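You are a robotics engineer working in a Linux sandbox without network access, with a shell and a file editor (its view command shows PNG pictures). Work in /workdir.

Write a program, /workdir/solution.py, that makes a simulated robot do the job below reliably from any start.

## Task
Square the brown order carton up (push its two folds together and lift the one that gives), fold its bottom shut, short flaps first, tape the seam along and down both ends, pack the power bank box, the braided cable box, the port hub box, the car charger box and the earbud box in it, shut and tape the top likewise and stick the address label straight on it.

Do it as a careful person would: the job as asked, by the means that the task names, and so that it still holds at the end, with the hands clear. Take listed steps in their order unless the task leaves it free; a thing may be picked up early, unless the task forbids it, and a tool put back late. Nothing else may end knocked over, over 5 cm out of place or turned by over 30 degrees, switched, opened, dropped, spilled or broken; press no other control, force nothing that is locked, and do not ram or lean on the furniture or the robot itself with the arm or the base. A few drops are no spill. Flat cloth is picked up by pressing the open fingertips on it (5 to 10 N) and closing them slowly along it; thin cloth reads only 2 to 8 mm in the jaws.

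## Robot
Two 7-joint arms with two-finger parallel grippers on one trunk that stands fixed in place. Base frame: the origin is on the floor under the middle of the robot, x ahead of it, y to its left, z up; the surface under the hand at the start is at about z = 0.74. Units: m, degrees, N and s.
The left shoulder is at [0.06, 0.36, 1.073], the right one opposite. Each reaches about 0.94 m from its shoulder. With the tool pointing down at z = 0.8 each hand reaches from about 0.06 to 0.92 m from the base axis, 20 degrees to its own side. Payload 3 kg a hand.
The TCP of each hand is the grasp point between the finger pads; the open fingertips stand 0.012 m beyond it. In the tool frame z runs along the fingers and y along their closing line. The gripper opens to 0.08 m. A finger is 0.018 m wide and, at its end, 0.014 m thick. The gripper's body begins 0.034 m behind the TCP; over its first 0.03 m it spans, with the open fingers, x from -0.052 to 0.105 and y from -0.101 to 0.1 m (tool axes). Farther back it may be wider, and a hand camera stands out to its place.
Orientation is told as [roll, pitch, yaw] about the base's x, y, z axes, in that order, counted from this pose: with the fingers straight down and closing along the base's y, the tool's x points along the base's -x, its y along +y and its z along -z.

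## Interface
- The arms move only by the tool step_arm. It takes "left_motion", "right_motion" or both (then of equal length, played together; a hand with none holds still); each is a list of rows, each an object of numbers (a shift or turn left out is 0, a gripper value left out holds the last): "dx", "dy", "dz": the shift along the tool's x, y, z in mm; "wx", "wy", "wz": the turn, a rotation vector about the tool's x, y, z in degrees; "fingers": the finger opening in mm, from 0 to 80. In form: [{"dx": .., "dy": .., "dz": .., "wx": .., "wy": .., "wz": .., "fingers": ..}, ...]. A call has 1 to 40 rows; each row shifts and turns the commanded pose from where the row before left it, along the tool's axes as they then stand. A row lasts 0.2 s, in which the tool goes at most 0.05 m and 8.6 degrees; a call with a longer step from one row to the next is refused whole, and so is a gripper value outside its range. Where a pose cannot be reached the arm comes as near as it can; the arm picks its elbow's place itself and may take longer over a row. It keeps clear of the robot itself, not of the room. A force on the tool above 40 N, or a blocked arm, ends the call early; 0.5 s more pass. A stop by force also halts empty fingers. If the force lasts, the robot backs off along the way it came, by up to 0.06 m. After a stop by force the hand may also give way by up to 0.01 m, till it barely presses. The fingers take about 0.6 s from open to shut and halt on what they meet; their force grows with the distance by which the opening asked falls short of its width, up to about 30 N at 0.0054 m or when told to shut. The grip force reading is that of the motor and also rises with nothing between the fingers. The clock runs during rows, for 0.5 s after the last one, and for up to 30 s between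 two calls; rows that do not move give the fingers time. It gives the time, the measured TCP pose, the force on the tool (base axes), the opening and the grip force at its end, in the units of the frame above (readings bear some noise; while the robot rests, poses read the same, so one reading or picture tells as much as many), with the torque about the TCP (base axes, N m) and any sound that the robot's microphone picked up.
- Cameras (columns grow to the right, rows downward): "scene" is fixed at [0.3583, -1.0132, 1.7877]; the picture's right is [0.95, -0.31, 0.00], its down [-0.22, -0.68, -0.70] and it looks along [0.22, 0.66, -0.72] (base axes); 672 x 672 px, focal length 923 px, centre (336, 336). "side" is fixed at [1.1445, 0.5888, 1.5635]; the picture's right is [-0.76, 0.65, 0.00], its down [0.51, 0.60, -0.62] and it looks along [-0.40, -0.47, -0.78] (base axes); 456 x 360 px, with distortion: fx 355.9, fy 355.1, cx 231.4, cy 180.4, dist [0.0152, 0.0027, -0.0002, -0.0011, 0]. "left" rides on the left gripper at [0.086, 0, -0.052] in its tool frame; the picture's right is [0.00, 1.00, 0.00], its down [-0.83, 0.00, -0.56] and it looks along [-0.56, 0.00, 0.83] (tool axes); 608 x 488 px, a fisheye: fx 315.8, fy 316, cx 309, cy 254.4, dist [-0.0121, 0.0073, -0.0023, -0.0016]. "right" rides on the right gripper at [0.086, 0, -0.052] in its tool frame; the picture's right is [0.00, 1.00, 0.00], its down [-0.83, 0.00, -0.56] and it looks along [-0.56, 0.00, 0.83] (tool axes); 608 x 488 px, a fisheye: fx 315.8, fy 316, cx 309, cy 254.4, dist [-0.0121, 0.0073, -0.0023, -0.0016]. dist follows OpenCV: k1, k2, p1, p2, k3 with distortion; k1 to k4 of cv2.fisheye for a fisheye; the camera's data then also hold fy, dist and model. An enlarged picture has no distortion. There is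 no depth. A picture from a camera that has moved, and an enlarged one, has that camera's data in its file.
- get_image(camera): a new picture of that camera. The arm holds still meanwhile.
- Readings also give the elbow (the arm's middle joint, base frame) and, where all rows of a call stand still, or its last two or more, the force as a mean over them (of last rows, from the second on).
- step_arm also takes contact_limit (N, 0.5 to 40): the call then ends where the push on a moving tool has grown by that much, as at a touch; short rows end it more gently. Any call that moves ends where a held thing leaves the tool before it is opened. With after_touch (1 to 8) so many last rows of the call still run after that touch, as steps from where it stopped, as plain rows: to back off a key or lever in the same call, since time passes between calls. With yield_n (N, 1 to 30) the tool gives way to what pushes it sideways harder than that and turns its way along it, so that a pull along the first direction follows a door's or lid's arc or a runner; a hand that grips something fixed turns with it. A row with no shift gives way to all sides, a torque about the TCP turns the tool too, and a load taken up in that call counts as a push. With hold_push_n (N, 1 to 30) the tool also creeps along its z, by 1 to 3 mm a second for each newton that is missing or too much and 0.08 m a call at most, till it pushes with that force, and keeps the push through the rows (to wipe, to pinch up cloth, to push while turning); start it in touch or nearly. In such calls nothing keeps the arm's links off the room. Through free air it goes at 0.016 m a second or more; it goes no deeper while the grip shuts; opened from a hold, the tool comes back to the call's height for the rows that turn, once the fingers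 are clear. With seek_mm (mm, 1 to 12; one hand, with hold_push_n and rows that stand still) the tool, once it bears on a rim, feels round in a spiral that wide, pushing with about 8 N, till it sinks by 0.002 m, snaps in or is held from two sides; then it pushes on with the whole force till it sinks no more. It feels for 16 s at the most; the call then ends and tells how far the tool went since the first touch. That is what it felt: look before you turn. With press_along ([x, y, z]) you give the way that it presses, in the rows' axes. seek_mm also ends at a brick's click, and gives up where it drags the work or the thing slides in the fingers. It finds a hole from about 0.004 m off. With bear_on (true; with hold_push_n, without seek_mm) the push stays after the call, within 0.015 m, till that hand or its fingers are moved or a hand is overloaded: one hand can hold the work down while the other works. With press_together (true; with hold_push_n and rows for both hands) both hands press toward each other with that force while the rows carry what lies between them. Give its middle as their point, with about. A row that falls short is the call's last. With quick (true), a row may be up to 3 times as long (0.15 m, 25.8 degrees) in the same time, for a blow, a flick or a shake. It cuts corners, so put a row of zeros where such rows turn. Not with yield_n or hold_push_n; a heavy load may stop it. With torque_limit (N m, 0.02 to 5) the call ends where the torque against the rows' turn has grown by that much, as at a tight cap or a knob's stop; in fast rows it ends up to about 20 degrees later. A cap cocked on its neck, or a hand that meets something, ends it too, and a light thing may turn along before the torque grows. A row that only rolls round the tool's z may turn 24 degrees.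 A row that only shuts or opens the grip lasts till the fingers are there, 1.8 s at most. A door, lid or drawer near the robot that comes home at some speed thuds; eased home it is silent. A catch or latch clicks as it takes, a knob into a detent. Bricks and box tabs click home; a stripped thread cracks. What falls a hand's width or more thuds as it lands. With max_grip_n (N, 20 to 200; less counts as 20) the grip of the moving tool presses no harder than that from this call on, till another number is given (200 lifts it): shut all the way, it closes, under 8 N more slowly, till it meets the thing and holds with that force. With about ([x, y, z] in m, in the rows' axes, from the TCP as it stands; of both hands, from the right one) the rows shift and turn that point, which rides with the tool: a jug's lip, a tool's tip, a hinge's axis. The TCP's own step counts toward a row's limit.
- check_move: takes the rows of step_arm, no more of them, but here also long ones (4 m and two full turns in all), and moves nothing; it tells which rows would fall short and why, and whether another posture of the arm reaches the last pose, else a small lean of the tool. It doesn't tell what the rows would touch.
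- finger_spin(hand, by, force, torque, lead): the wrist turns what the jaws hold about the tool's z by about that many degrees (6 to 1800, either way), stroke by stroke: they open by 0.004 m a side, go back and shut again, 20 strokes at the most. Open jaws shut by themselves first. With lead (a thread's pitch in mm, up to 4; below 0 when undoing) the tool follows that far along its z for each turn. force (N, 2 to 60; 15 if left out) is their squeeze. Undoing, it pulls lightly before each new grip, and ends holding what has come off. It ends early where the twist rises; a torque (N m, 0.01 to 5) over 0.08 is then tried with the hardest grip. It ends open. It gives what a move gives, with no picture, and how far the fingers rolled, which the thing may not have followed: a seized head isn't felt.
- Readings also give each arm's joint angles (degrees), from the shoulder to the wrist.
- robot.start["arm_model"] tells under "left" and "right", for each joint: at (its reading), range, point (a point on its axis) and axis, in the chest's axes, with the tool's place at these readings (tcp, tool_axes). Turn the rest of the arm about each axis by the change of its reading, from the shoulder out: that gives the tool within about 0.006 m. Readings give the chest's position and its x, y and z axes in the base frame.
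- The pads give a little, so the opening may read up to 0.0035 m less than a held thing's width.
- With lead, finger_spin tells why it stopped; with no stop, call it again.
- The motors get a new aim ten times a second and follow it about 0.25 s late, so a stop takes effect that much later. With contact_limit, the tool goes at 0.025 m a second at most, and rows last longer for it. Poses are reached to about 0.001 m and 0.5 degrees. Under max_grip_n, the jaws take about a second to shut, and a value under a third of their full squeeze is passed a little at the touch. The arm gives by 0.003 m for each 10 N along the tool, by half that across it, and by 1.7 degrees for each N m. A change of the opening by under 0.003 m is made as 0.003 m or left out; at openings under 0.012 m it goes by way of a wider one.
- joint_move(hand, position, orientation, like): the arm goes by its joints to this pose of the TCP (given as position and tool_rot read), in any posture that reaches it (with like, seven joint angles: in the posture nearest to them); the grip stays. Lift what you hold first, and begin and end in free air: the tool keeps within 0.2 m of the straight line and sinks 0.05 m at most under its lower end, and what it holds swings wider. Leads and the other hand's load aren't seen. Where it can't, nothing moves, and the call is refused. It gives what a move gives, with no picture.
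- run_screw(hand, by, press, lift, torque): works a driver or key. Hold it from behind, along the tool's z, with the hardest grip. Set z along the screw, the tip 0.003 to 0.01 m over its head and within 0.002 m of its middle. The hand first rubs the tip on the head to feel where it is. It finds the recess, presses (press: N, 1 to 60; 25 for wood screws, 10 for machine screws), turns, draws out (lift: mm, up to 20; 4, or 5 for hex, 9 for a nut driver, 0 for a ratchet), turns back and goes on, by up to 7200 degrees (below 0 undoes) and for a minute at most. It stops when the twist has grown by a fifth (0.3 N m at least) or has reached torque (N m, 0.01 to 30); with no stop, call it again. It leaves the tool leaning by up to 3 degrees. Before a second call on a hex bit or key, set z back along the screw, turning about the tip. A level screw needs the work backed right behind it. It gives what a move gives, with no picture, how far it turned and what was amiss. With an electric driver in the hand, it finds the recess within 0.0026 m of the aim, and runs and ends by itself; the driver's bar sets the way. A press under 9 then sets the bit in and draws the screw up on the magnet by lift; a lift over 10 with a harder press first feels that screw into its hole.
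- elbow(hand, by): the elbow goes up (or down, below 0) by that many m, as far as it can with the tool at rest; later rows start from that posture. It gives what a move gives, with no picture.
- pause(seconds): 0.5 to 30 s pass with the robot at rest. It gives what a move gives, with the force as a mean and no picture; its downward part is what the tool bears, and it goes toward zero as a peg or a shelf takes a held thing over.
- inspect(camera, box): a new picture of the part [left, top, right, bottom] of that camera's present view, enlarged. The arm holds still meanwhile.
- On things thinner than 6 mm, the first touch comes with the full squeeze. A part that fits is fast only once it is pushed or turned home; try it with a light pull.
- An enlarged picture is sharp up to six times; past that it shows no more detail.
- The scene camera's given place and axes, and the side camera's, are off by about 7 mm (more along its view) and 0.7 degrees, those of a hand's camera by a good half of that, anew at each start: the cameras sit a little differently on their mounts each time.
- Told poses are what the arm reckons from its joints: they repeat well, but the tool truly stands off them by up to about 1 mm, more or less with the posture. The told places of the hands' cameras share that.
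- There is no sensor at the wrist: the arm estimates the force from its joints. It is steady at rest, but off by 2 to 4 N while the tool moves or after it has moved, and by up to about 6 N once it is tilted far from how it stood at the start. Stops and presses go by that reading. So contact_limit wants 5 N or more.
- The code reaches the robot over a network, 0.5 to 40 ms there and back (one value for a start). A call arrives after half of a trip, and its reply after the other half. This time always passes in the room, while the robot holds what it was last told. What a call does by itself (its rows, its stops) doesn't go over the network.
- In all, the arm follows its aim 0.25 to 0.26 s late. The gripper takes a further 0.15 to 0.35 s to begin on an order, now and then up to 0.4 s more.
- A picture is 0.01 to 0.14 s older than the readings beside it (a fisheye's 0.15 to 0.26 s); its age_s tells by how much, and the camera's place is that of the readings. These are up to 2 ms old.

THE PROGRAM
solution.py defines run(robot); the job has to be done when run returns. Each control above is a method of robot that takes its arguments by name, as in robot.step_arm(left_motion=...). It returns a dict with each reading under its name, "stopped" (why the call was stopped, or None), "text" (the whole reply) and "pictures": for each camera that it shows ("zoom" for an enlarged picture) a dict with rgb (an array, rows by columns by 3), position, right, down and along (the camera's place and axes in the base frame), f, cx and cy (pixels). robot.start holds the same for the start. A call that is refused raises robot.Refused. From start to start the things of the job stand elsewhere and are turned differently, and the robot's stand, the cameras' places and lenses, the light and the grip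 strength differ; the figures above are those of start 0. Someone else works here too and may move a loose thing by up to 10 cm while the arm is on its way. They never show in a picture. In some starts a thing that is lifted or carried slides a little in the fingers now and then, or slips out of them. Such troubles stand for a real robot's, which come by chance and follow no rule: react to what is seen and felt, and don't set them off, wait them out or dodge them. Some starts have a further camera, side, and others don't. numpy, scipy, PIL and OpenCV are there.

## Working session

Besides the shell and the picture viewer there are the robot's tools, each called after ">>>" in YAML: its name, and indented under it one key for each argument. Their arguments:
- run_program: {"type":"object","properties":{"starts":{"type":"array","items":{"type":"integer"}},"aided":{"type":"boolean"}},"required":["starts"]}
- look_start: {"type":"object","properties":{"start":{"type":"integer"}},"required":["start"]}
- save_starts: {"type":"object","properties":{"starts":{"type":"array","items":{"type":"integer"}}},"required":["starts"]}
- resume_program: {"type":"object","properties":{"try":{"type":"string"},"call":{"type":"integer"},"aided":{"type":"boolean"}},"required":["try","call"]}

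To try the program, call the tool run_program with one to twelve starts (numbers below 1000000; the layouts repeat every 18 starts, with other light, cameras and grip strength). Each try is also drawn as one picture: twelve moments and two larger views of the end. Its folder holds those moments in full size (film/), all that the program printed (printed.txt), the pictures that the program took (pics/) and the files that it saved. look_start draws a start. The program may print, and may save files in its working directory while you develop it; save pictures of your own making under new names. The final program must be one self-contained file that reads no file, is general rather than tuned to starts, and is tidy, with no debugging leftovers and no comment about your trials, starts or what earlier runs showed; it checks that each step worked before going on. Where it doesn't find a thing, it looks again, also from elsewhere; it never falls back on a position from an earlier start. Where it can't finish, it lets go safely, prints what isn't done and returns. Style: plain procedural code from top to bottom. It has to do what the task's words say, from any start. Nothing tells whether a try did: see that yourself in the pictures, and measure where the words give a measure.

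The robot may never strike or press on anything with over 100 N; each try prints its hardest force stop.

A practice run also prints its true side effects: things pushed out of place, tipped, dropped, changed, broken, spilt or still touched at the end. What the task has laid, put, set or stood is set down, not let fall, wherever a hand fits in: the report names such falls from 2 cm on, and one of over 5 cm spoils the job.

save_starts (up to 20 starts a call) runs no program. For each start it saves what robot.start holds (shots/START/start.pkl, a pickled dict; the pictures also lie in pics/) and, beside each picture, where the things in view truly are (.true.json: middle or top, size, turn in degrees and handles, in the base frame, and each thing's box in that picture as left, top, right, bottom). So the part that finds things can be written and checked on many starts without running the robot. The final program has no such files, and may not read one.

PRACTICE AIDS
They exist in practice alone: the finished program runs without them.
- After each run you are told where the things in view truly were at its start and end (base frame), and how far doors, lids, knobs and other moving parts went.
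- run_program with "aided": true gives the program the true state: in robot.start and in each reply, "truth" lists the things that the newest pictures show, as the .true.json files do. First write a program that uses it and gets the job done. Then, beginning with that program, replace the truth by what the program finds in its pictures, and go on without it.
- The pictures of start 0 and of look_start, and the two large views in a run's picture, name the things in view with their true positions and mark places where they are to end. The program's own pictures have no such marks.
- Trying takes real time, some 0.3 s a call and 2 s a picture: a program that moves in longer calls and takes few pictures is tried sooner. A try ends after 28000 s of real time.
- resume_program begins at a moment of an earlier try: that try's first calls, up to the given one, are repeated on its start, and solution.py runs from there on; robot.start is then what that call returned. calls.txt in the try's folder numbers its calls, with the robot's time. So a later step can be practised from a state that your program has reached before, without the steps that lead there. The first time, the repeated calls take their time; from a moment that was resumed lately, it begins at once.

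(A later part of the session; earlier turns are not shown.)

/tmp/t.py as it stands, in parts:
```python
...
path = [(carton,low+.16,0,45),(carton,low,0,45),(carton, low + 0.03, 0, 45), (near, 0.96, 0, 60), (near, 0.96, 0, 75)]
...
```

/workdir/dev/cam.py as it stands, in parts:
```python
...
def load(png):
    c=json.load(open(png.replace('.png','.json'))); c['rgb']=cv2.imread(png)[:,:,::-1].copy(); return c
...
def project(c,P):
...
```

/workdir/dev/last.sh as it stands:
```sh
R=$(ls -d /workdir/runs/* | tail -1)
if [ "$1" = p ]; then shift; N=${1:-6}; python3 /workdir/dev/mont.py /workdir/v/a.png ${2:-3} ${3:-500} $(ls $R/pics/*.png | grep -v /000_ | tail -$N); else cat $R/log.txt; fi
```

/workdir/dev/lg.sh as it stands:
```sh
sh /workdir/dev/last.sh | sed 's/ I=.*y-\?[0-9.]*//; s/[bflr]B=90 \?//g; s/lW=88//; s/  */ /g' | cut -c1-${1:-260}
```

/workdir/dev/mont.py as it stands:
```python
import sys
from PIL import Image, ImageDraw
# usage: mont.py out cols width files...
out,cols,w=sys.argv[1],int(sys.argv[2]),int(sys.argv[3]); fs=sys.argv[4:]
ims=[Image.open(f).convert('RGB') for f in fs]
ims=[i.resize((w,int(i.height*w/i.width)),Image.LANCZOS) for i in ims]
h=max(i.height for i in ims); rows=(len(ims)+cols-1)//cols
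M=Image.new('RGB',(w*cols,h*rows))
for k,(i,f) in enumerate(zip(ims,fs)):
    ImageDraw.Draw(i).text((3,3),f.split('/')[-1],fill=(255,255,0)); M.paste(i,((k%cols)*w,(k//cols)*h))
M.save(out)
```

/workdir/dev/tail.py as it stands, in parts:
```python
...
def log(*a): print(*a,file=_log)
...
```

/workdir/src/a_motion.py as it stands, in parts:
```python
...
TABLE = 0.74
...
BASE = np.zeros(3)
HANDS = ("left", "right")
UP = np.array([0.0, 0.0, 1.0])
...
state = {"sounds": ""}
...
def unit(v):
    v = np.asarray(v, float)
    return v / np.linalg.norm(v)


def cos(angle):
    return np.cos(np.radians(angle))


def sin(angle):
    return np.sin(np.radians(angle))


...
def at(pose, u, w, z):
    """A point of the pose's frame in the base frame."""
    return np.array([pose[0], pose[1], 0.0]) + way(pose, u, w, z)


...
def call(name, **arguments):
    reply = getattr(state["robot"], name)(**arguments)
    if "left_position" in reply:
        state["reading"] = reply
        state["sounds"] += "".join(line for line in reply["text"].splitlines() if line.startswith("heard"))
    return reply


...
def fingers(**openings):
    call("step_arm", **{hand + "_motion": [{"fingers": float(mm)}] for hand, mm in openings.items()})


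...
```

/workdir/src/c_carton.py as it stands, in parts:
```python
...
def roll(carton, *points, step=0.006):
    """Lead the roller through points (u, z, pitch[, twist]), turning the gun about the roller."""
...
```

>>> resume_program:
  try: "075_start11"
  call: 346
  aided: true

```text
start 11: the program ran to its end; ended at 778 s after 25 calls; force stops 0; side effects: none; picture: runs/080_start11/film.png
truly, at the start (base frame, m): brown order carton middle [0.73, 0.09, 0.742], turned -90.0 degrees; power bank box middle [0.825, 0.285, 0.758], turned 1.0 degrees; brown order carton inside top [0.685, 0.09, 0.833], turned -90.0 degrees; braided cable box middle [0.83, 0.372, 0.753], turned -1.0 degrees; port hub box middle [0.81, -0.28, 0.754], turned 1.0 degrees; car charger box middle [0.68, 0.372, 0.758], turned -2.0 degrees; earbud box middle [0.685, 0.285, 0.759], turned 2.0 degrees; address label middle [0.815, -0.405, 0.815], turned -90.0 degrees; brown order carton left bottom flap middle [0.638, 0.13, 0.749], turned to 0.0 degrees (shut 90.0, open 0.0); brown order carton back bottom flap middle [0.634, -0.09, 0.752], turned to 0.0 degrees (shut 90.0, open 0.0); brown order carton right bottom flap middle [0.638, -0.13, 0.745], turned to -0.0 degrees (shut 90.0, open 0.0); brown order carton front bottom flap middle [0.634, 0.09, 0.742], turned to 0.0 degrees (shut 90.0, open 0.0); brown order carton back wall middle [0.73, -0.09, 0.752], turned to 178.0 degrees (shut 90.0, open 0.0); brown order carton left wall middle [0.73, 0.13, 0.749], turned to 2.0 degrees (shut 90.0, open 0.0); brown order carton back top flap middle [0.826, -0.09, 0.752], turned to 0.0 degrees (shut 90.0, open 0.0); red tape gun middle [0.646, -0.416, 0.769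], turned 92.0 degrees
truly, at the end (base frame, m): brown order carton middle [0.629, -0.124, 0.792], turned 150.0 degrees; port hub box middle [0.79, -0.233, 0.754], turned -28.0 degrees; address label middle [0.692, -0.007, 0.845], turned -121.0 degrees; brown order carton right top flap middle [0.599, 0.0, 0.839], turned to 89.8 degrees (shut 90.0, open 0.0); brown order carton back top flap middle [0.694, -0.002, 0.843], turned to 90.1 degrees (shut 90.0, open 0.0); brown order carton front top flap middle [0.652, -0.085, 0.843], turned to 90.1 degrees (shut 90.0, open 0.0); brown order carton right wall middle [0.559, 0.022, 0.792], turned to 88.4 degrees (shut 90.0, open 0.0); brown order carton back wall middle [0.717, 0.037, 0.792], turned to 91.6 degrees (shut 90.0, open 0.0); brown order carton left top flap middle [0.747, -0.088, 0.839], turned to 89.8 degrees (shut 90.0, open 0.0); brown order carton left wall middle [0.787, -0.109, 0.792], turned to 88.4 degrees (shut 90.0, open 0.0); red tape gun middle [0.646, -0.4, 0.769], turned 92.0 degrees
truly, parts that move: brown order carton left bottom flap turns from 90 (shut) to 0 (open) degrees: 0 at the start, 0 to 0 on the way, 0 at the end; brown order carton back bottom flap turns from 90 (shut) to 0 (open) degrees: 0 at the start, 0 to 90 on the way, 90 at the end; brown order carton right bottom flap turns from 90 (shut) to 0 (open) degrees: -0 at the start, -0 to -0 on the way, -0 at the end; brown order carton front bottom flap turns from 90 (shut) to 0 (open) degrees: 0 at the start, 0 to 0 on the way, 0 at the end; brown order carton back wall turns from 90 (shut) to 0 (open) degrees: 178 at the start, 91.6 to 178 on the way, 91.6 at the end; brown order carton left wall turns from 90 (shut)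 to 0 (open) degrees: 2 at the start, 2 to 88.4 on the way, 88.4 at the end; brown order carton back top flap turns from 90 (shut) to 0 (open) degrees: 0 at the start, 0 to 90.1 on the way, 90.1 at the end; brown order carton front top flap turns from 90 (shut) to 0 (open) degrees: 90.1 at the start, 90.1 to 90.1 on the way, 90.1 at the end
```

```bash
cd /workdir && sh dev/lg.sh 200; R=$(ls -d runs/* | tail -1); python3 dev/mont.py v/a.png 3 450 $(ls $R/pics/*.png | grep -v '000_\|scene' | tail -9)
```

```text
#347 main:768 t741 L(0,0,2)w80 [0.5 0.45 1.05] q[-66, -25, 51, 137, 22, 60, -102] R(-2,1,1)w50 [ 0.765 -0.405 0.946] q[-5, 26, 2, 113, 3, 10, -97] bT=90 fT=90 lT=90 rT=90
#348 main:768 t742 R(-1,1,0)w50 [ 0.765 -0.405 0.855] q[-6, 37, 3, 111, 2, 1, -97] bT=90 fT=90 lT=90 rT=90
#349 main:768 t744 R(-2,1,1)w50 [ 0.778 -0.405 0.826] q[-6, 42, 3, 107, 2, 0, -96] bT=90 fT=90 lT=90 rT=90
#350 main:769 t748 R(-1,1,1)w50 [ 0.795 -0.404 0.857] q[-6, 40, 3, 104, 1, 5, -96] bT=90 fT=90 lT=90 rT=90
#351 main:770 t751 R(-0,2,0)w0 [ 0.777 -0.405 0.849] q[-7, 39, 4, 108, 1, 2, -96] bT=90 fT=90 lT=90 rT=90
 label (array([ 0.317, -0.229, 0.832]), -90.0, 0, [0.815, 0.849])
#354 main:771 t756 R(-0,2,-0)w0 [ 0.818 -0.405 0.944] q[-5, 34, 2, 99, 3, 16, -96] bT=90 fT=90 lT=90 
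#355 main:774 t762 R(0,0,0)w0 [ 0.688 -0.004 0.988] q[62, 33, -32, 97, -29, 41, -1] bT=90 fT=90 lT=90 rT=90
#356 main:774 t763 R(1,2,-1)w0 [ 0.688 -0.004 0.954] q[62, 36, -32, 98, -30, 38, 0] bT=90 fT=90 lT=90 rT=90
 label (array([0.025, 0.044, 0.906]), -121.0, 60, [0.858, 0.954])
#358 main:775 t765 R(1,2,-1)w0 [ 0.684 -0.001 0.939] q[62, 37, -32, 98, -30, 37, 2] bT=90 fT=90 lT=90 rT=90
 label (array([0.02 , 0.044, 0.892]), -121.0, 58, [0.845, 0.939])
#360 main:776 t768 R(-1,1,-1)w0 [0.67 0.007 0.919] q[64, 38, -32, 99, -31, 35, 4] bT=90 fT=90 lT=90 rT=90
 label (array([0.015, 0.044, 0.882]), -121.0, 40, [0.845, 0.919])
#362 main:777 t770 R(0,1,0)w0 [0.662 0.012 0.899] q[64, 40, -32, 100, -31, 34, 7] bT=90 fT=90 lT=90 rT=90
 label (array([0.011, 0.044, 0.872]), -121.0, 28, [0.845, 0.899])
#364 main:778 t772 R(-1,1,1)w0 [0.657 0.015 0.88 ] q[65, 41, -32, 100, -31, 33, 8] bT=90 fT=90 lT=90 rT=90
 label (array([0.007, 0.044, 0.862]), -121.0, 9, [0.845, 0.88])
#366 main:779 t774 R(-1,1,-1)w30 [0.667 0.01 0.89 ] q[63, 41, -31, 99, -31, 34, 7] bT=90 fT=90 lT=90 rT=90
 label (array([0.004, 0.043, 0.865]), -121.0, 23, [0.845, 0.885])
#368 main:780 t776 R(0,2,-0)w30 [0.646 0.022 0.894] q[66, 39, -32, 101, -32, 35, 9] bT=90 fT=90 lT=90 rT=90
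 label (array([-0.002, 0.043, 0.845]), -121.0, 0, [0.845, 0.845])
#370 main:781 t778 R(-1,2,-2)w30 [0.628 0.032 0.949] q[70, 33, -33, 103, -32, 40, 7] bT=90 fT=90 lT=90 rT=90
 label (array([-0.002, 0.043, 0.845]), -121.0, 0, [0.845, 0.845])
```

View /workdir/v/a.png

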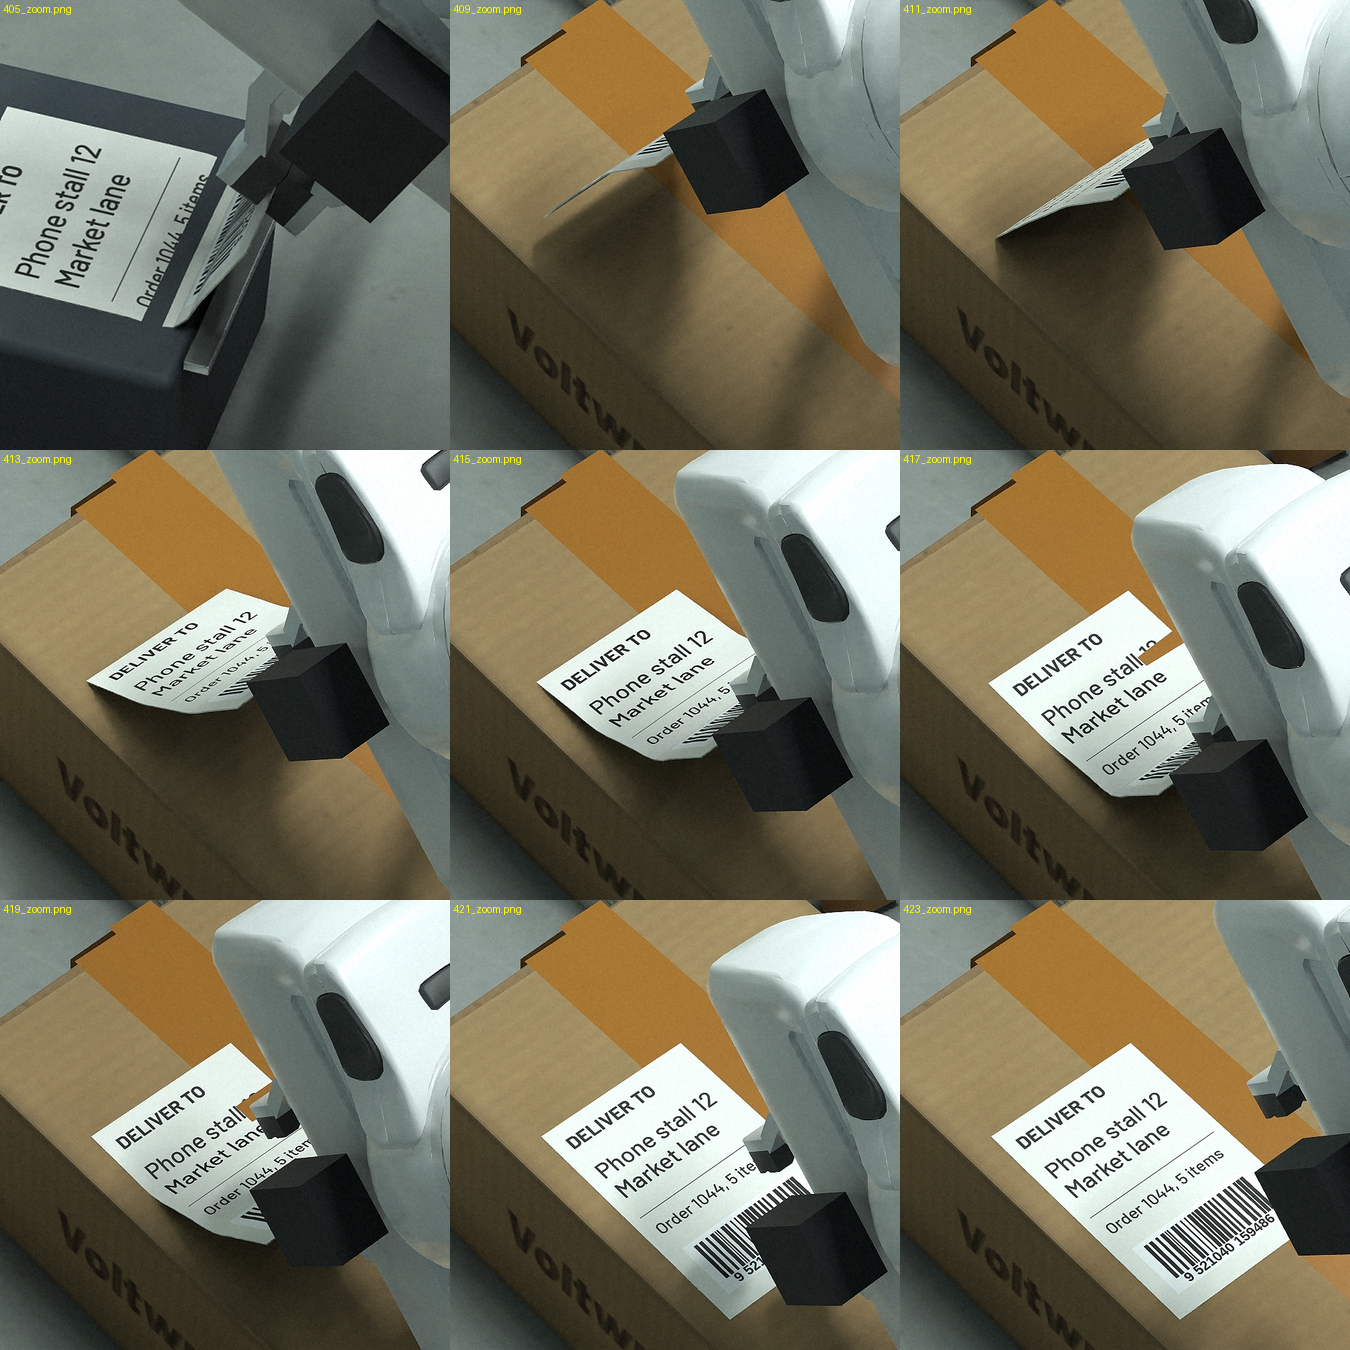

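```bash
cd /workdir && python3 dev/mont.py v/a.png 6 330 $(for s in 0 1 2 3 4 5 6 7 8 9 10 11; do echo shots/$s/pics/000_left.png shots/$s/pics/000_right.png; done) && python3 - <<'E'
import pickle,json,glob
for s in range(18):
    d=pickle.load(open(f'shots/{s}/start.pkl','rb'))
    T={}
    for f in glob.glob(f'shots/{s}/pics/*.true.json'):
        t=json.load(open(f)); t=t['things'] if isinstance(t,dict) else t
        T.update({x['name']:x for x in t})
    g=lambda n:(T[n]['centre'][:2],T[n]['yaw']) if n in T else None
    print(s,d['left_position'],d['right_position'],d['left_tool_rot'],d['right_tool_rot'],list(d['pictures']),d['chest position'] if 'chest position' in d else '',T['brown order carton']['foot_top_z'], 'hub',g('port hub box'),'lab',g('address label'),'gun',g('red tape gun'))
print(d.keys()); print({k:(v if k!='rgb' else v.shape) for k,v in d['pictures']['left'].items()})
E
```

```text
0 [0.4581, 0.294, 1.0024] [0.6623, -0.1479, 1.0526] [0.0, 0.1, -0.1] [0.0, 0.1, -0.1] ['scene', 'right', 'left', 'side'] [0.0001, 0.0002, 1.0729] [0.74, 0.743] hub ([0.827, -0.249], -11.0) lab ([0.817, -0.425], -60.0) gun None
1 [0.3171, 0.692, 1.0044] [0.4092, -0.5931, 1.0203] [0.0, 0.0, 0.0] [0.0, 0.1, -0.1] ['scene', 'right', 'left', 'side'] [-0.0, 0.0001, 1.073] [0.74, 0.743] hub ([0.882, -0.192], 2.0) lab ([0.868, -0.394], -105.0) gun ([0.625, -0.444], 96.0)
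2 [0.3349, 0.6775, 1.0176] [0.3965, -0.611, 1.0729] [0.0, 0.0, -0.1] [0.1, 0.0, 0.0] ['scene', 'right', 'left', 'side'] [0.0, -0.0, 1.073] [0.74, 0.743] hub ([0.905, -0.258], 9.0) lab ([0.899, -0.394], -120.0) gun ([0.627, -0.424], 90.0)
3 [0.5521, 0.2684, 1.0378] [0.5586, -0.2014, 1.0541] [0.0, -0.1, -0.1] [0.0, 0.0, 0.0] ['scene', 'right', 'left', 'side'] [0.0001, 0.0001, 1.073] [0.74, 0.743] hub ([0.779, -0.251], -1.0) lab ([0.784, -0.434], -105.0) gun ([0.635, -0.422], 90.0)
4 [0.4974, 0.351, 1.0474] [0.6604, -0.1718, 1.0065] [0.0, 0.0, 0.1] [0.0, 0.0, 0.1] ['scene', 'right', 'left', 'side'] [0.0001, 0.0001, 1.073] [0.74, 0.743] hub ([0.813, -0.274], -25.0) lab ([0.886, -0.409], -81.0) gun ([0.647, -0.437], 82.0)
5 [0.5762, 0.379, 1.0371] [0.4046, -0.5997, 0.9941] [0.0, 0.0, 0.0] [0.0, 0.0, 0.0] ['scene', 'right', 'left', 'side'] [-0.0001, 0.0001, 1.0732] [0.74, 0.743] hub ([0.921, -0.282], 7.0) lab ([0.856, -0.418], -123.0) gun ([0.625, -0.395], 90.0)
6 [0.549, 0.2732, 1.0439] [0.6242, -0.1267, 1.0514] [0.1, 0.2, -0.1] [0.0, 0.0, 0.0] ['scene', 'right', 'left', 'side'] [-0.0, 0.0002, 1.073] [0.74, 0.743] hub ([0.92, -0.217], 22.0) lab ([0.799, -0.39], -97.0) gun None
7 [0.5687, 0.3174, 1.0748] [0.4943, -0.1802, 1.0885] [0.0, 0.0, -0.1] [0.0, 0.0, -0.1] ['scene', 'right', 'left', 'side'] [0.0001, 0.0001, 1.0731] [0.74, 0.743] hub ([0.799, -0.305], 9.0) lab ([0.937, -0.423], -88.0) gun ([0.649, -0.419], 86.0)
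8 [0.5146, 0.3028, 0.9927] [0.4925, -0.1762, 1.0438] [0.0, 0.0, 0.0] [0.0, -0.1, -0.1] ['scene', 'right', 'left', 'side'] [0.0, 0.0001, 1.073] [0.74, 0.743] hub ([0.806, -0.29], -18.0) lab ([0.929, -0.37], -106.0) gun ([0.652, -0.403], 97.0)
9 [0.4578, 0.3324, 1.0854] [0.4065, -0.5967, 1.0003] [0.0, 0.0, -0.1] [0.0, 0.0, -0.1] ['scene', 'right', 'left', 'side'] [-0.0001, 0.0, 1.0729] [0.74, 0.743] hub ([0.898, -0.252], 18.0) lab ([0.938, -0.393], -76.0) gun ([0.652, -0.458], 88.0)
10 [0.5365, 0.2473, 1.0232] [0.5307, -0.1948, 1.0073] [0.0, 0.1, -0.1] [0.0, 0.0, 0.0] ['scene', 'right', 'left', 'side'] [-0.0, -0.0, 1.073] [0.74, 0.743] hub ([0.883, -0.16], -7.0) lab ([0.797, -0.447], -111.0) gun None
11 [0.4745, 0.2787, 1.0152] [0.5461, -0.1077, 1.0886] [0.0, 0.0, 0.0] [0.0, 0.0, 0.0] ['scene', 'right', 'left', 'side'] [0.0001, -0.0, 1.073] [0.74, 0.743] hub ([0.81, -0.28], 1.0) lab ([0.815, -0.405], -90.0) gun ([0.646, -0.416], 92.0)
12 [0.6004, 0.2883, 1.0624] [0.6455, -0.188, 1.0811] [0.0, 0.0, -0.1] [0.0, 0.0, -0.1] ['scene', 'right', 'left', 'side'] [0.0, 0.0, 1.073] [0.74, 0.743] hub ([0.81, -0.28], 1.0) lab ([0.815, -0.405], -90.0) gun ([0.646, -0.417], 92.0)
13 [0.5932, 0.3606, 0.9943] [0.6466, -0.2138, 1.0675] [0.0, -0.1, -0.1] [0.0, 0.0, -0.1] ['scene', 'right', 'left', 'side'] [-0.0, -0.0002, 1.0731] [0.74, 0.743] hub ([0.81, -0.28], 1.0) lab ([0.815, -0.405], -90.0) gun ([0.646, -0.417], 92.0)
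14 [0.5938, 0.3186, 1.0383] [0.5994, -0.1317, 1.0098] [0.0, 0.0, 0.0] [0.0, -0.1, 0.0] ['scene', 'right', 'left', 'side'] [0.0002, 0.0001, 1.073] [0.74, 0.743] hub ([0.81, -0.28], 1.0) lab ([0.815, -0.405], -90.0) gun None
15 [0.5659, 0.3523, 1.0811] [0.5523, -0.1093, 1.0643] [0.0, -0.1, 0.0] [0.0, 0.0, 0.0] ['scene', 'right', 'left', 'side'] [-0.0001, 0.0, 1.073] [0.74, 0.743] hub ([0.81, -0.28], 1.0) lab ([0.815, -0.405], -90.0) gun None
16 [0.5682, 0.3155, 1.0481] [0.6299, -0.1176, 0.9967] [0.0, 0.0, 0.1] [0.0, 0.0, 0.0] ['scene', 'right', 'left', 'side'] [-0.0, -0.0002, 1.0729] [0.74, 0.743] hub ([0.81, -0.28], 1.0) lab ([0.815, -0.405], -90.0) gun None
17 [0.5637, 0.2937, 1.089] [0.6477, -0.1968, 1.0685] [0.0, 0.0, -0.1] [0.0, 0.0, 0.0] ['scene', 'right', 'left', 'side'] [0.0001, 0.0001, 1.073] [0.74, 0.743] hub ([0.81, -0.28], 1.0) lab ([0.815, -0.405], -90.0) gun ([0.646, -0.417], 92.0)
dict_keys(['stopped', 'text', 't', 'left_position', 'left_tool_rot', 'left_ft_force', 'left_moment', 'left_width', 'left_gripper_force', 'left_joint angles', 'left_elbow', 'right_position', 'right_tool_rot', 'right_ft_force', 'right_moment', 'right_width', 'right_gripper_force', 'right_joint angles', 'right_elbow', 'chest position', 'chest axes', 'pictures', 'arm_model'])
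{'position': array([0.4773, 0.2941, 1.1405]), 'right': array([2.3e-03, 1.0e+00, 3.0e-04]), 'down': array([ 0.8268, -0.0021,  0.5626]), 'along': array([ 0.5626, -0.0009, -0.8268]), 'f': 315.8, 'cx': 309.0, 'cy': 254.4, 'fy': 316.0, 'dist': array([-0.0121,  0.0073, -0.0023, -0.0016]), 'model': 'fisheye', 'age_s': 0.218, 'rgb': (488, 608, 3)}
```

View /workdir/v/a.png

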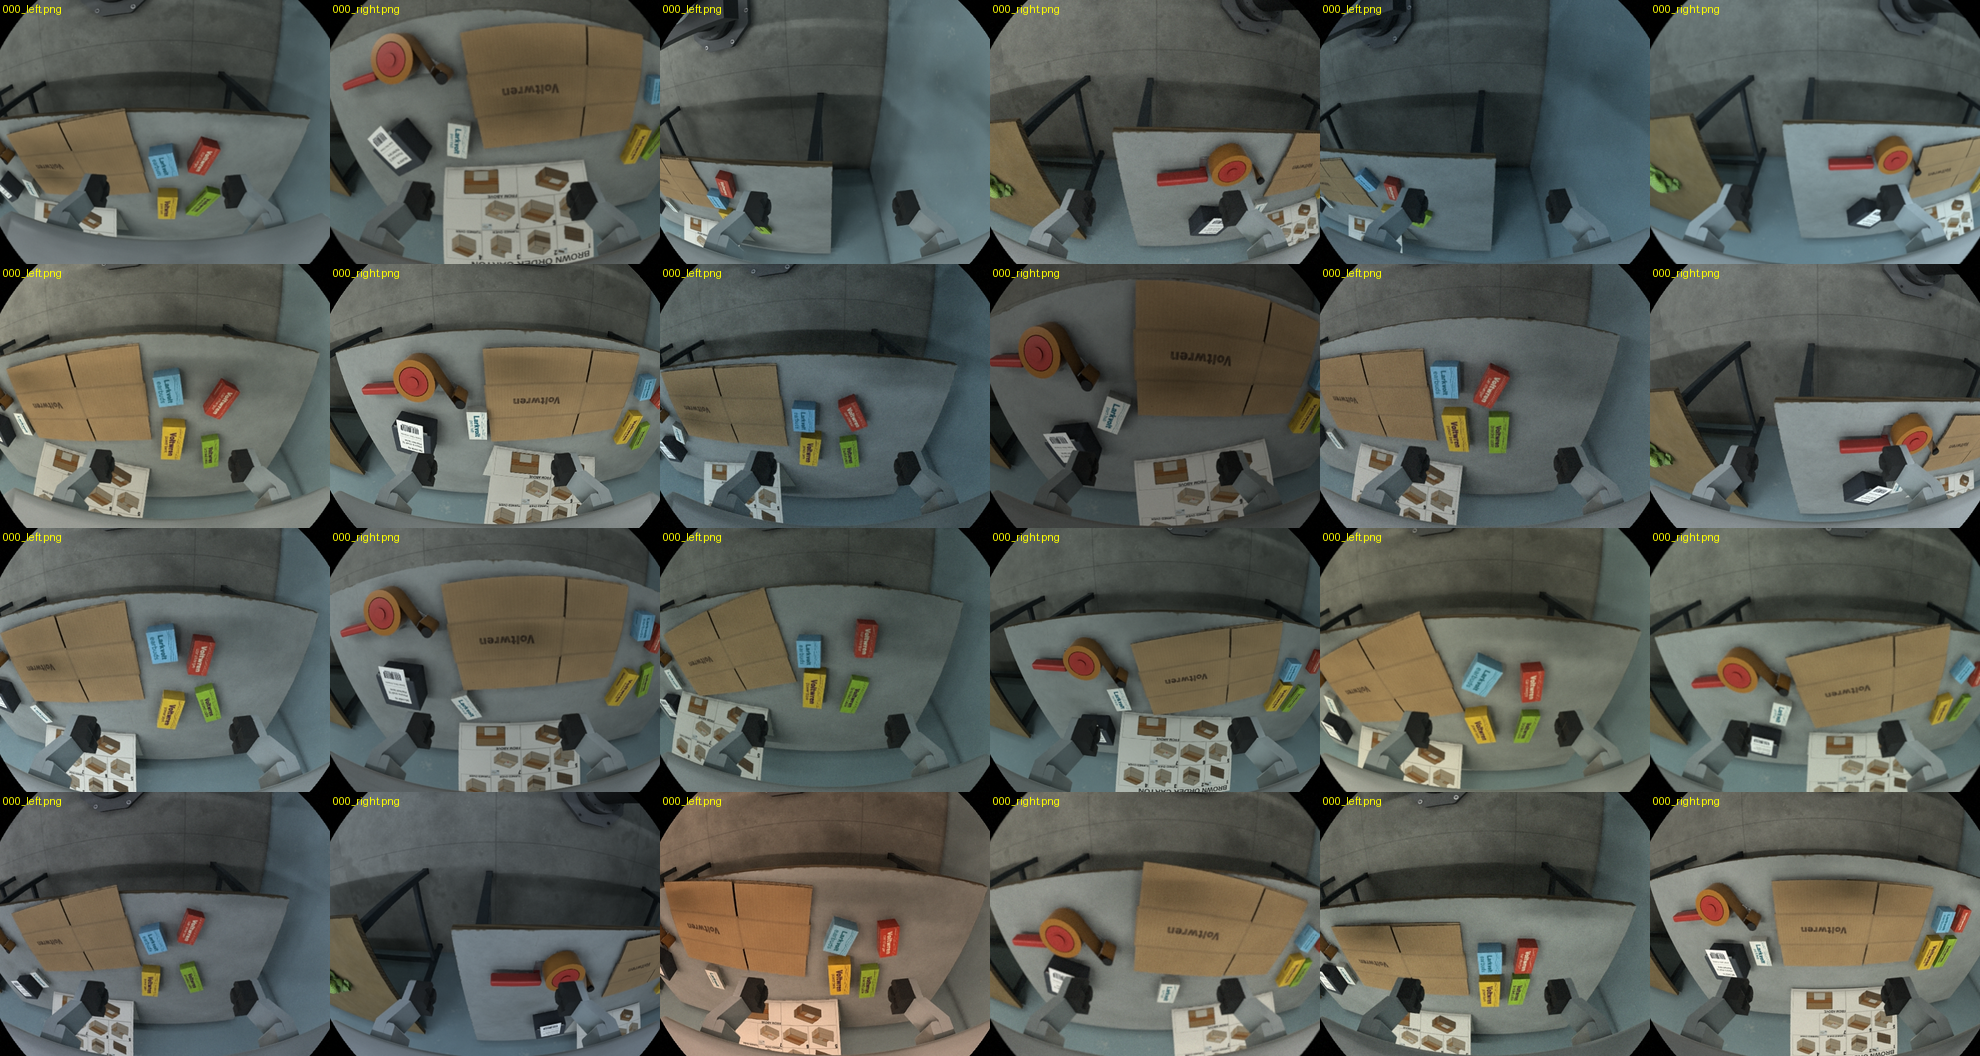

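```bash
cd /workdir && cat > dev/shots.py <<'E'
import pickle,json,glob,numpy as np
def shot(s):
    d=pickle.load(open(f'/workdir/shots/{s}/start.pkl','rb')); T={}
    for f in glob.glob(f'/workdir/shots/{s}/pics/*.true.json'):
        t=json.load(open(f)); t=t['things'] if isinstance(t,dict) else t
        T.update({x['name']:x for x in t})
    return d,T
E
python3 - <<'E'
import sys; sys.path.insert(0,'dev')
from shots import *; import cam,cv2
np.set_printoptions(precision=2,suppress=True,linewidth=200)
S={}
for s in range(18):
    d,T=shot(s)
    for h in('left','right'):
        c=d['pictures'][h]; im=cv2.GaussianBlur(c['rgb'].astype(np.float32),(0,0),.8)
        def samp(P):
            uv=cam.project(c,P); ok=(uv[:,0]>20)&(uv[:,0]<588)&(uv[:,1]>5)&(uv[:,1]<310)
            return im[uv[ok,1].astype(int),uv[ok,0].astype(int)]
        X,Y=np.meshgrid(np.arange(.56,.98,.01),np.arange(-.55,.55,.01)); t=samp(np.stack([X,Y,0*X+.74],-1).reshape(-1,3))
        if len(t)<500: continue
        L=np.log(t+4); ch=np.stack([L[:,0]-L[:,1],L[:,2]-L[:,1]],1); m=np.median(ch,0)
        for _ in range(4): k=np.linalg.norm(ch-m,axis=1)<np.percentile(np.linalg.norm(ch-m,axis=1),40); m=np.median(ch[k],0)
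        W=np.median(L[k],0); S.setdefault('table',[]).append([*m,np.exp(W[1]),*np.std(ch[np.linalg.norm(ch-m,axis=1)<.15],0)])
        for n in('power bank box','braided cable box','port hub box','car charger box','earbud box','brown order carton','address label','label feeder'):
            if n not in T: continue
            t=T[n]; a=np.radians(t['yaw']); g=np.random.uniform(-.4,.4,(300,2))*t['size'][:2]
            P=np.c_[g@[[np.cos(a),np.sin(a)],[-np.sin(a),np.cos(a)]]+t['centre'][:2],np.full(300,t['foot_top_z'][1])]
            v=samp(P)
            if len(v)<250: continue
            L=np.log(v+4)-W; S.setdefault(n,[]).append([*np.median(np.stack([L[:,0]-L[:,1],L[:,2]-L[:,1],L[:,1]],1),0)])
for n,v in S.items():
    v=np.array(v); print(n,len(v),'min',v.min(0),'med',np.median(v,0),'max',v.max(0))
ims=[]
for s in (0,3,6,10):
    d,T=shot(s)
    for h in('left','right'):
        im=d['pictures'][h]['rgb']; ims.append(cv2.resize(np.hstack([im[320:440,120:210],im[320:440,410:500]]),None,fx=2.6,fy=2.6,interpolation=cv2.INTER_CUBIC))
cv2.imwrite('v/a.png',np.clip(np.vstack([np.hstack(ims[:4]),np.hstack(ims[4:])])[:,:,::-1]*1.6,0,255))
E
```

```text
table 32 min [-0.08 -0.45 64.96  0.01  0.01] med [  0.16  -0.32 111.13   0.02   0.02] max [  0.36  -0.02 141.82   0.03   0.03]
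power bank box 4 min [ 0.22 -0.92  0.06] med [ 0.22 -0.9   0.07] max [ 0.23 -0.88  0.11]
port hub box 8 min [-0.24 -0.    0.39] med [-0.13  0.15  0.47] max [-0.01  0.31  0.68]
brown order carton 28 min [-0.   -0.3  -0.17] med [-0.  0. -0.] max [0.22 0.   0.03]
address label 5 min [-0.19  0.    0.55] med [0.03 0.01 0.56] max [0.03 0.29 0.7 ]
car charger box 14 min [ 0.44  0.09 -0.55] med [ 0.51  0.11 -0.42] max [ 0.53  0.13 -0.25]
earbud box 19 min [-0.63  0.46  0.22] med [-0.6   0.47  0.28] max [-0.59  0.48  0.38]
braided cable box 1 min [-0.37 -0.55  0.16] med [-0.37 -0.55  0.16] max [-0.37 -0.55  0.16][ WARN:0@0.686] global loadsave.cpp:1063 imwrite_ Unsupported depth image for selected encoder is fallbacked to CV_8U.
```

View /workdir/v/a.png

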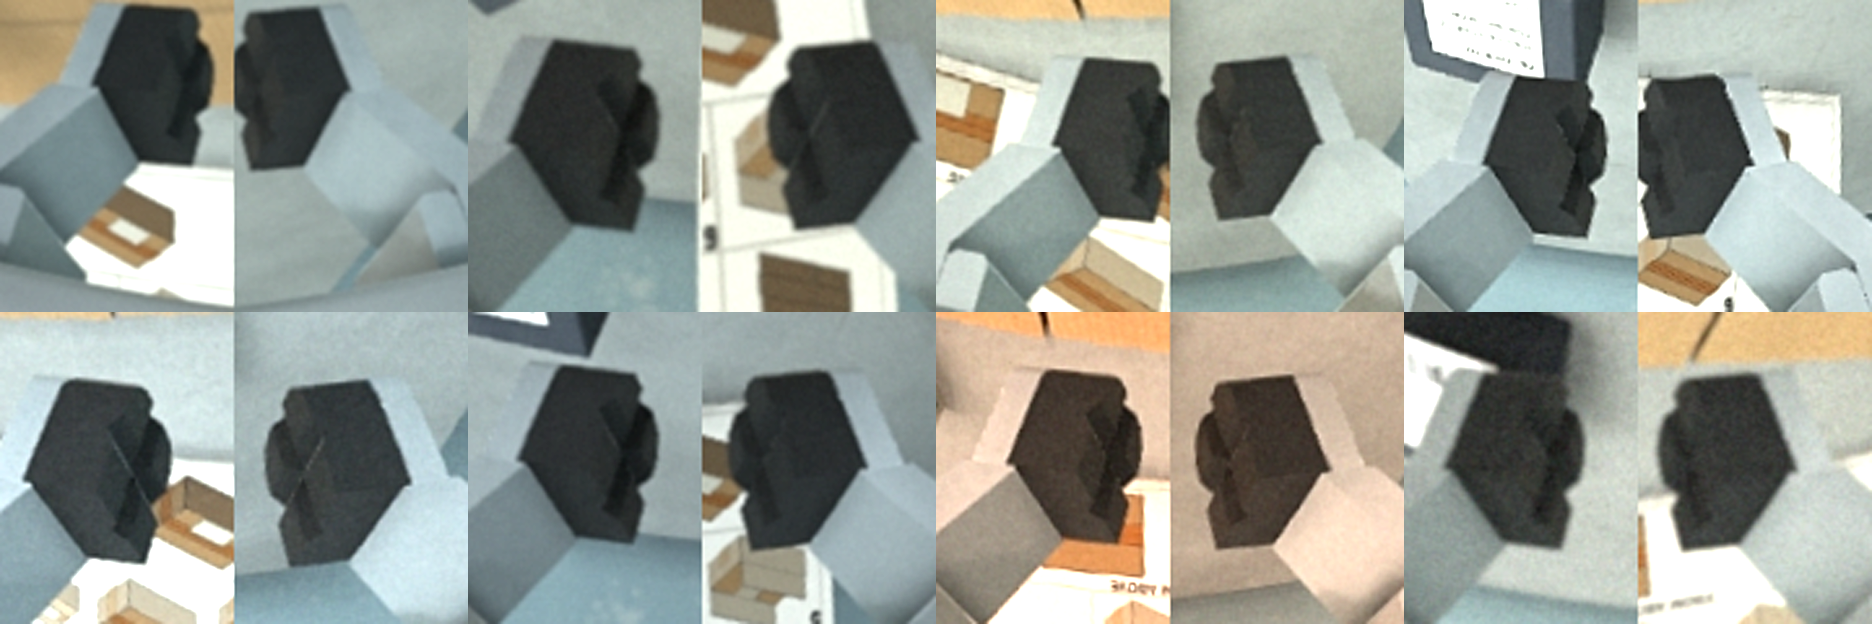

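```bash
cd /workdir && cat > src/b_vision.py <<'E'


# ---------------------------------------------------------------- seeing

# Hues as the logarithms of red and of blue over green, counted from the table's grey.
HUES = {"brown": (0.22, -0.30), "yellow": (0.44, -1.2), "green": (-0.15, -0.85), "red": (0.75, -0.15),
        "blue": (-0.38, 0.17), "orange": (0.5, -0.9)}
# The outline of the black pad of an open finger, in the axes of the hand's camera.
PAD = np.zeros((3, 3))


def look(hand):
    """A picture from a hand's camera, with the camera's place corrected."""
    call("pause", seconds=0.5)
    return prepare(hand, call("get_image", camera=hand)["pictures"][hand])


def prepare(hand, picture):
    view = dict(picture)
    view["axes"] = np.column_stack([view["right"], view["down"], view["along"]])
    view["position"] = view["position"] + view["axes"] @ state["mount"][hand]
    view["light"] = np.log(cv2.GaussianBlur(view["rgb"].astype(np.float32), (0, 0), 0.8) + 6) - state["grey"][hand]
    return view


def project(view, points):
    """Where points of the base frame lie in a fisheye picture."""
    seen = (points - view["position"]) @ view["axes"]
    aside = np.linalg.norm(seen[..., :2], axis=-1) + 1e-9
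    angle = np.minimum(np.arctan2(aside, seen[..., 2]), 1.3)
    bent = angle * np.polyval([*view["dist"][::-1], 1], angle ** 2)
    return seen[..., :2] * (bent / aside)[..., None] * [view["f"], view["fy"]] + [view["cx"] - 0.5, view["cy"] - 0.5]


def in_view(view, pixels):
    """Which pixels show the room rather than the lens's rim or the hand's own body."""
    height, width = view["rgb"].shape[:2]
    x, y = pixels[..., 0], pixels[..., 1]
    inside = (x > 3) & (x < width - 4) & (y > 3) & (y < height - 70)
    return inside & (np.hypot(x - view["cx"], y - view["cy"]) < 0.52 * width)


def sample(image, pixels):
    pixels = pixels.astype(np.float32)
    return cv2.remap(image, pixels[..., 0], pixels[..., 1], cv2.INTER_LINEAR, borderMode=cv2.BORDER_REPLICATE)


def likeness(view, colour):
    """For each pixel, how much it has this colour: about 1 on such a thing and 0 on the table."""
    light = view["light"].astype(np.float32)
    hue = light[..., ::2] - light[..., 1:2]
    if colour == "black":
        return -light.mean(-1) / 1.2
    if colour == "white":
        return np.clip(light.min(-1), -0.4, 1) / 0.5
    axis = np.float32(HUES[colour]) / np.dot(HUES[colour], HUES[colour])
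    return np.clip(np.minimum(hue @ axis, 1) - np.abs(hue @ (axis[::-1] * np.float32([1, -1]))), 0, 1)


def outline(faces, count):
    """So many points along each edge of each face."""
    parts = (np.arange(count)[:, None] + 0.5) / count
    return [(face[:, None] + parts * (np.roll(face, -1, 0) - face)[:, None]) for face in faces]


def find_edges(view, score, faces, count, reach):
    """Search across a model's silhouette for the picture's edges.

    Gives the silhouette's points (as indices), their outward normals, the edges' pixels and which edges were found.
    """
    rims = [project(view, rim) for rim in outline(faces, count)]
    mask = np.zeros(score.shape, np.float32)
    for face, rim in zip(faces, rims):
        ring = np.concatenate([project(view, face)[:, None], rim], 1).reshape(-1, 2)
        cv2.fillPoly(mask, [np.int32(ring * 16)], 1.0, shift=4)
    pixels = np.concatenate(rims).reshape(-1, 2)
    normals = np.gradient(np.concatenate(rims), axis=1).reshape(-1, 2)[:, ::-1] * [1, -1]
    normals /= np.linalg.norm(normals, axis=1, keepdims=True) + 1e-9
    sides = sample(mask, pixels[:, None] + np.array([[-2.5], [2.5]]) * normals[:, None])
    normals *= np.sign(sides[:, :1] - sides[:, 1:])
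    chosen = np.flatnonzero((np.abs(sides[:, 0] - sides[:, 1]) > 0.9) & in_view(view, pixels))
    pixels, normals = pixels[chosen], normals[chosen]
    if not len(chosen):
        return chosen, normals, pixels, np.zeros(0, bool)
    offsets = np.arange(-reach - 2, reach + 2.1, 0.5)
    profile = sample(score, pixels[:, None] + offsets[:, None] * normals[:, None])
    drop, offsets = profile[:, :-8] - profile[:, 8:], offsets[4:-4]
    best = np.argmax(drop * (1 - 0.4 * np.abs(offsets) / reach), 1)
    weight = np.maximum(drop, 0) ** 2 * (np.abs(offsets - offsets[best][:, None]) < 2.6) + 1e-9
    edges = pixels + normals * (weight @ offsets / weight.sum(1))[:, None]
    return chosen, normals, edges, drop[np.arange(len(best)), best] > 0.25


def fit(views, colour, model, guess, spread, count=12, reaches=(24, 16, 10, 6, 4, 4)):
    """Adjust a model's values until its silhouette lies on the edges of a coloured thing.

    spread tells how far each value may be off its guess. Gives the values and the share of the silhouette that fits.
    """
    scores = [likeness(view, colour) for view in views]
    values, spread = np.array(guess, float), np.array(spread, float)
    for reach in reaches:
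        marks = [find_edges(view, score, model(values), count, reach) for view, score in zip(views, scores)]

        def misfit(change):
            points = np.concatenate(outline(model(guess + change * spread), count)).reshape(-1, 3)
            gaps = [((project(view, points[chosen]) - edges) * normals).sum(1)[found]
                    for view, (chosen, normals, edges, found) in zip(views, marks)]
            return np.concatenate([*gaps, change])

        result = least_squares(misfit, (values - guess) / spread, loss="cauchy", f_scale=reach / 5, max_nfev=12)
        values = guess + result.x * spread
    return values, np.sum(np.abs(result.fun[:-len(values)]) < 1.5) / max(sum(len(mark[0]) for mark in marks), 2 * count)


def table_grid(z, cell):
    x, y = np.meshgrid(np.arange(0.44, 1.08, cell), np.arange(-0.68, 0.68, cell))
    return np.stack([x, y, np.full_like(x, z)], -1)


def spot(views, colour, model, headings, cell=0.004):
    """The flat poses at which a model, seen from above, best matches the table's map of a colour."""
    grid = table_grid(max(face[:, 2].max() for face in model(BASE)), cell)
    pixels = [project(view, grid) for view in views]
    seen = [in_view(view, p) for view, p in zip(views, pixels)]
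    chart = sum(sample(likeness(view, colour), p) * s for view, p, s in zip(views, pixels, seen))
    chart = np.float32(chart / np.maximum(sum(seen), 1))
    half = int(max(np.hypot(*face[:, :2].T).max() for face in model(BASE)) / cell) + 5
    matches = []
    for heading in headings:
        shape = np.zeros((2 * half + 1,) * 2, np.float32)
        for face in model((0, 0, heading)):
            cv2.fillPoly(shape, [np.int32((face[:, :2] / cell + half) * 16)], 1.0, shift=4)
        ring = cv2.dilate(shape, np.ones((7, 7))) - shape
        matches.append(cv2.filter2D(chart, -1, shape / shape.sum() - ring / ring.sum()))
    best, poses = np.max(matches, 0), []
    for _ in range(4):
        row, column = np.unravel_index(best.argmax(), best.shape)
        if best[row, column] > 0.25:
            poses.append(np.array([*grid[row, column, :2], headings[np.argmax([m[row, column] for m in matches])]]))
        best[np.linalg.norm(grid - grid[row, column], axis=-1) < 0.05] = 0
    return poses


def locate(views, colour, model, headings=range(-90, 90, 6), count=12):
    """The flat pose of the thing that best fits a model, or None."""
    fits = [fit(views, colour, model, pose, (0.02, 0.02, 10), count, (14, 8, 5, 3))
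            for pose in spot(views, colour, model, headings)]
    state["fits"] = fits
    pose, share = max(fits, key=lambda result: result[1], default=(None, 0))
    return pose if share > 0.6 else None


def prism(pose, corners, low, high):
    """The faces of an upright prism over corners (u, w) of a pose."""
    foot = np.array([at(pose, u, w, low) for u, w in corners])
    top = foot + (high - low) * UP
    return [top] + [np.array([foot[k - 1], foot[k], top[k], top[k - 1]]) for k in range(len(corners)) if high > low]


def oblong(length, width, shift=0.0):
    return np.array([[1, 1], [-1, 1], [-1, -1], [1, -1]]) * [length / 2, width / 2] + [shift, 0]


def measure_grey(view):
    """The light that the bare table sends: the commonest hue on it that is not the carton's brown."""
    pixels = project(view, table_grid(TABLE, 0.01)[8:-8, 12:-8])
    light = sample(view["light"].astype(np.float32), pixels)[in_view(view, pixels)]
    warmth = light[:, 0] - light[:, 2]
    grey = np.percentile(warmth, 20)
    for _ in range(3):
        table = np.abs(warmth - grey) < 0.12
        grey = np.median(warmth[table])
    return np.median(light[table], 0)


def measure_mount(view):
    """How far the camera sits off its told place, from where it sees its own open fingers."""
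    def pads(shift):
        return [view["position"] + (PAD * [side, 1, 1] - shift) @ view["axes"].T for side in (1, -1)]

    return fit([view], "black", pads, np.zeros(3), (0.01, 0.01, 0.01), count=5)
E
cat > dev/vt.py <<'E'
import sys; sys.path.insert(0,'/workdir/dev')
exec(open('/workdir/src/a_motion.py').read()+open('/workdir/src/b_vision.py').read())
from shots import *; import cam
np.set_printoptions(precision=4,suppress=True,linewidth=200)
def zero(): state['mount']={h:np.zeros(3) for h in HANDS}; state['grey']={h:np.zeros(3) for h in HANDS}
def draw(view,faces,im=None,col=(0,255,0)):
    im=view['rgb'][:,:,::-1].copy() if im is None else im
    for f,r in zip(faces,outline(faces,10)):
        ring=project(view,np.concatenate([f[:,None],r],1)).reshape(-1,2)
        cv2.polylines(im,[np.int32(ring*16)],True,col,1,cv2.LINE_AA,4)
    return im
E
python3 - <<'E'
exec(open('dev/vt.py').read())
zero(); d,T=shot(6); v=prepare('left',d['pictures']['left'])
g=cv2.resize(v['rgb'].astype(np.float32).mean(-1),None,fx=4,fy=4,interpolation=cv2.INTER_CUBIC)
m=np.uint8(g<58); m[:1300]=0; m[1800:]=0; m[:,:1600]=0; m[:,2050:]=0
m=cv2.morphologyEx(m,cv2.MORPH_OPEN,np.ones((9,9)))
c=max(cv2.findContours(m,0,1)[0],key=cv2.contourArea); p=(cv2.approxPolyDP(c,7,True)[:,0]+.5)/4
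r=cam.ray(v,p)@v['axes']; mean=unit(r.mean(0)); P=r/(r@mean)[:,None]*0.043/mean[0]
print(p,P,0.043/mean[0])
E
```

```text
[[461.125 346.625]
 [431.625 350.375]
 [429.875 360.375]
 [423.875 366.625]
 [422.625 381.375]
 [424.625 390.375]
 [430.625 395.375]
 [428.125 403.375]
 [432.125 417.625]
 [454.125 414.875]
 [477.375 386.125]] [[0.0512 0.031  0.0945]
 [0.0417 0.0326 0.0982]
 [0.0409 0.0358 0.0971]
 [0.0388 0.0379 0.0971]
 [0.0382 0.0426 0.0952]
 [0.0387 0.0454 0.0937]
 [0.0405 0.0469 0.0922]
 [0.0396 0.0495 0.0914]
 [0.0407 0.0539 0.0889]
 [0.0476 0.0526 0.0863]
 [0.0554 0.0433 0.087 ]] 0.11095728518298523
```

>>> save_starts:
  starts: [18,19,20,21,22,23,24,25,26,27,28,29,30,31,32,33,34,35,36,37]

```text
shots/18: start.pkl, pics/000_scene.true.json, pics/000_right.true.json, pics/000_left.true.json, pics/000_side.true.json
shots/19: start.pkl, pics/000_scene.true.json, pics/000_right.true.json, pics/000_left.true.json, pics/000_side.true.json
shots/20: start.pkl, pics/000_scene.true.json, pics/000_right.true.json, pics/000_left.true.json, pics/000_side.true.json
shots/21: start.pkl, pics/000_scene.true.json, pics/000_right.true.json, pics/000_left.true.json, pics/000_side.true.json
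shots/22: start.pkl, pics/000_scene.true.json, pics/000_right.true.json, pics/000_left.true.json, pics/000_side.true.json
shots/23: start.pkl, pics/000_scene.true.json, pics/000_right.true.json, pics/000_left.true.json, pics/000_side.true.json
shots/24: start.pkl, pics/000_scene.true.json, pics/000_right.true.json, pics/000_left.true.json, pics/000_side.true.json
shots/25: start.pkl, pics/000_scene.true.json, pics/000_right.true.json, pics/000_left.true.json, pics/000_side.true.json
shots/26: start.pkl, pics/000_scene.true.json, pics/000_right.true.json, pics/000_left.true.json, pics/000_side.true.json
shots/27: start.pkl, pics/000_scene.true.json, pics/000_right.true.json, pics/000_left.true.json, pics/000_side.true.json
shots/28: start.pkl, pics/000_scene.true.json, pics/000_right.true.json, pics/000_left.true.json, pics/000_side.true.json
shots/29: start.pkl, pics/000_scene.true.json, pics/000_right.true.json, pics/000_left.true.json, pics/000_side.true.json
shots/30: start.pkl, pics/000_scene.true.json, pics/000_right.true.json, pics/000_left.true.json, pics/000_side.true.json
shots/31: start.pkl, pics/000_scene.true.json, pics/000_right.true.json, pics/000_left.true.json, pics/000_side.true.json
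shots/32: start.pkl, pics/000_scene.true.json, pics/000_right.true.json, pics/000_left.true.json, pics/000_side.true.json
shots/33: start.pkl, pics/000_scene.true.json, pics/000_right.true.json, pics/000_left.true.json, pics/000_side.true.json
shots/34: start.pkl, pics/000_scene.true.json, pics/000_right.true.json, pics/000_left.true.json, pics/000_side.true.json
shots/35: start.pkl, pics/000_scene.true.json, pics/000_right.true.json, pics/000_left.true.json, pics/000_side.true.json
shots/36: start.pkl, pics/000_scene.true.json, pics/000_right.true.json, pics/000_left.true.json, pics/000_side.true.json
shots/37: start.pkl, pics/000_scene.true.json, pics/000_right.true.json, pics/000_left.true.json, pics/000_side.true.json
```

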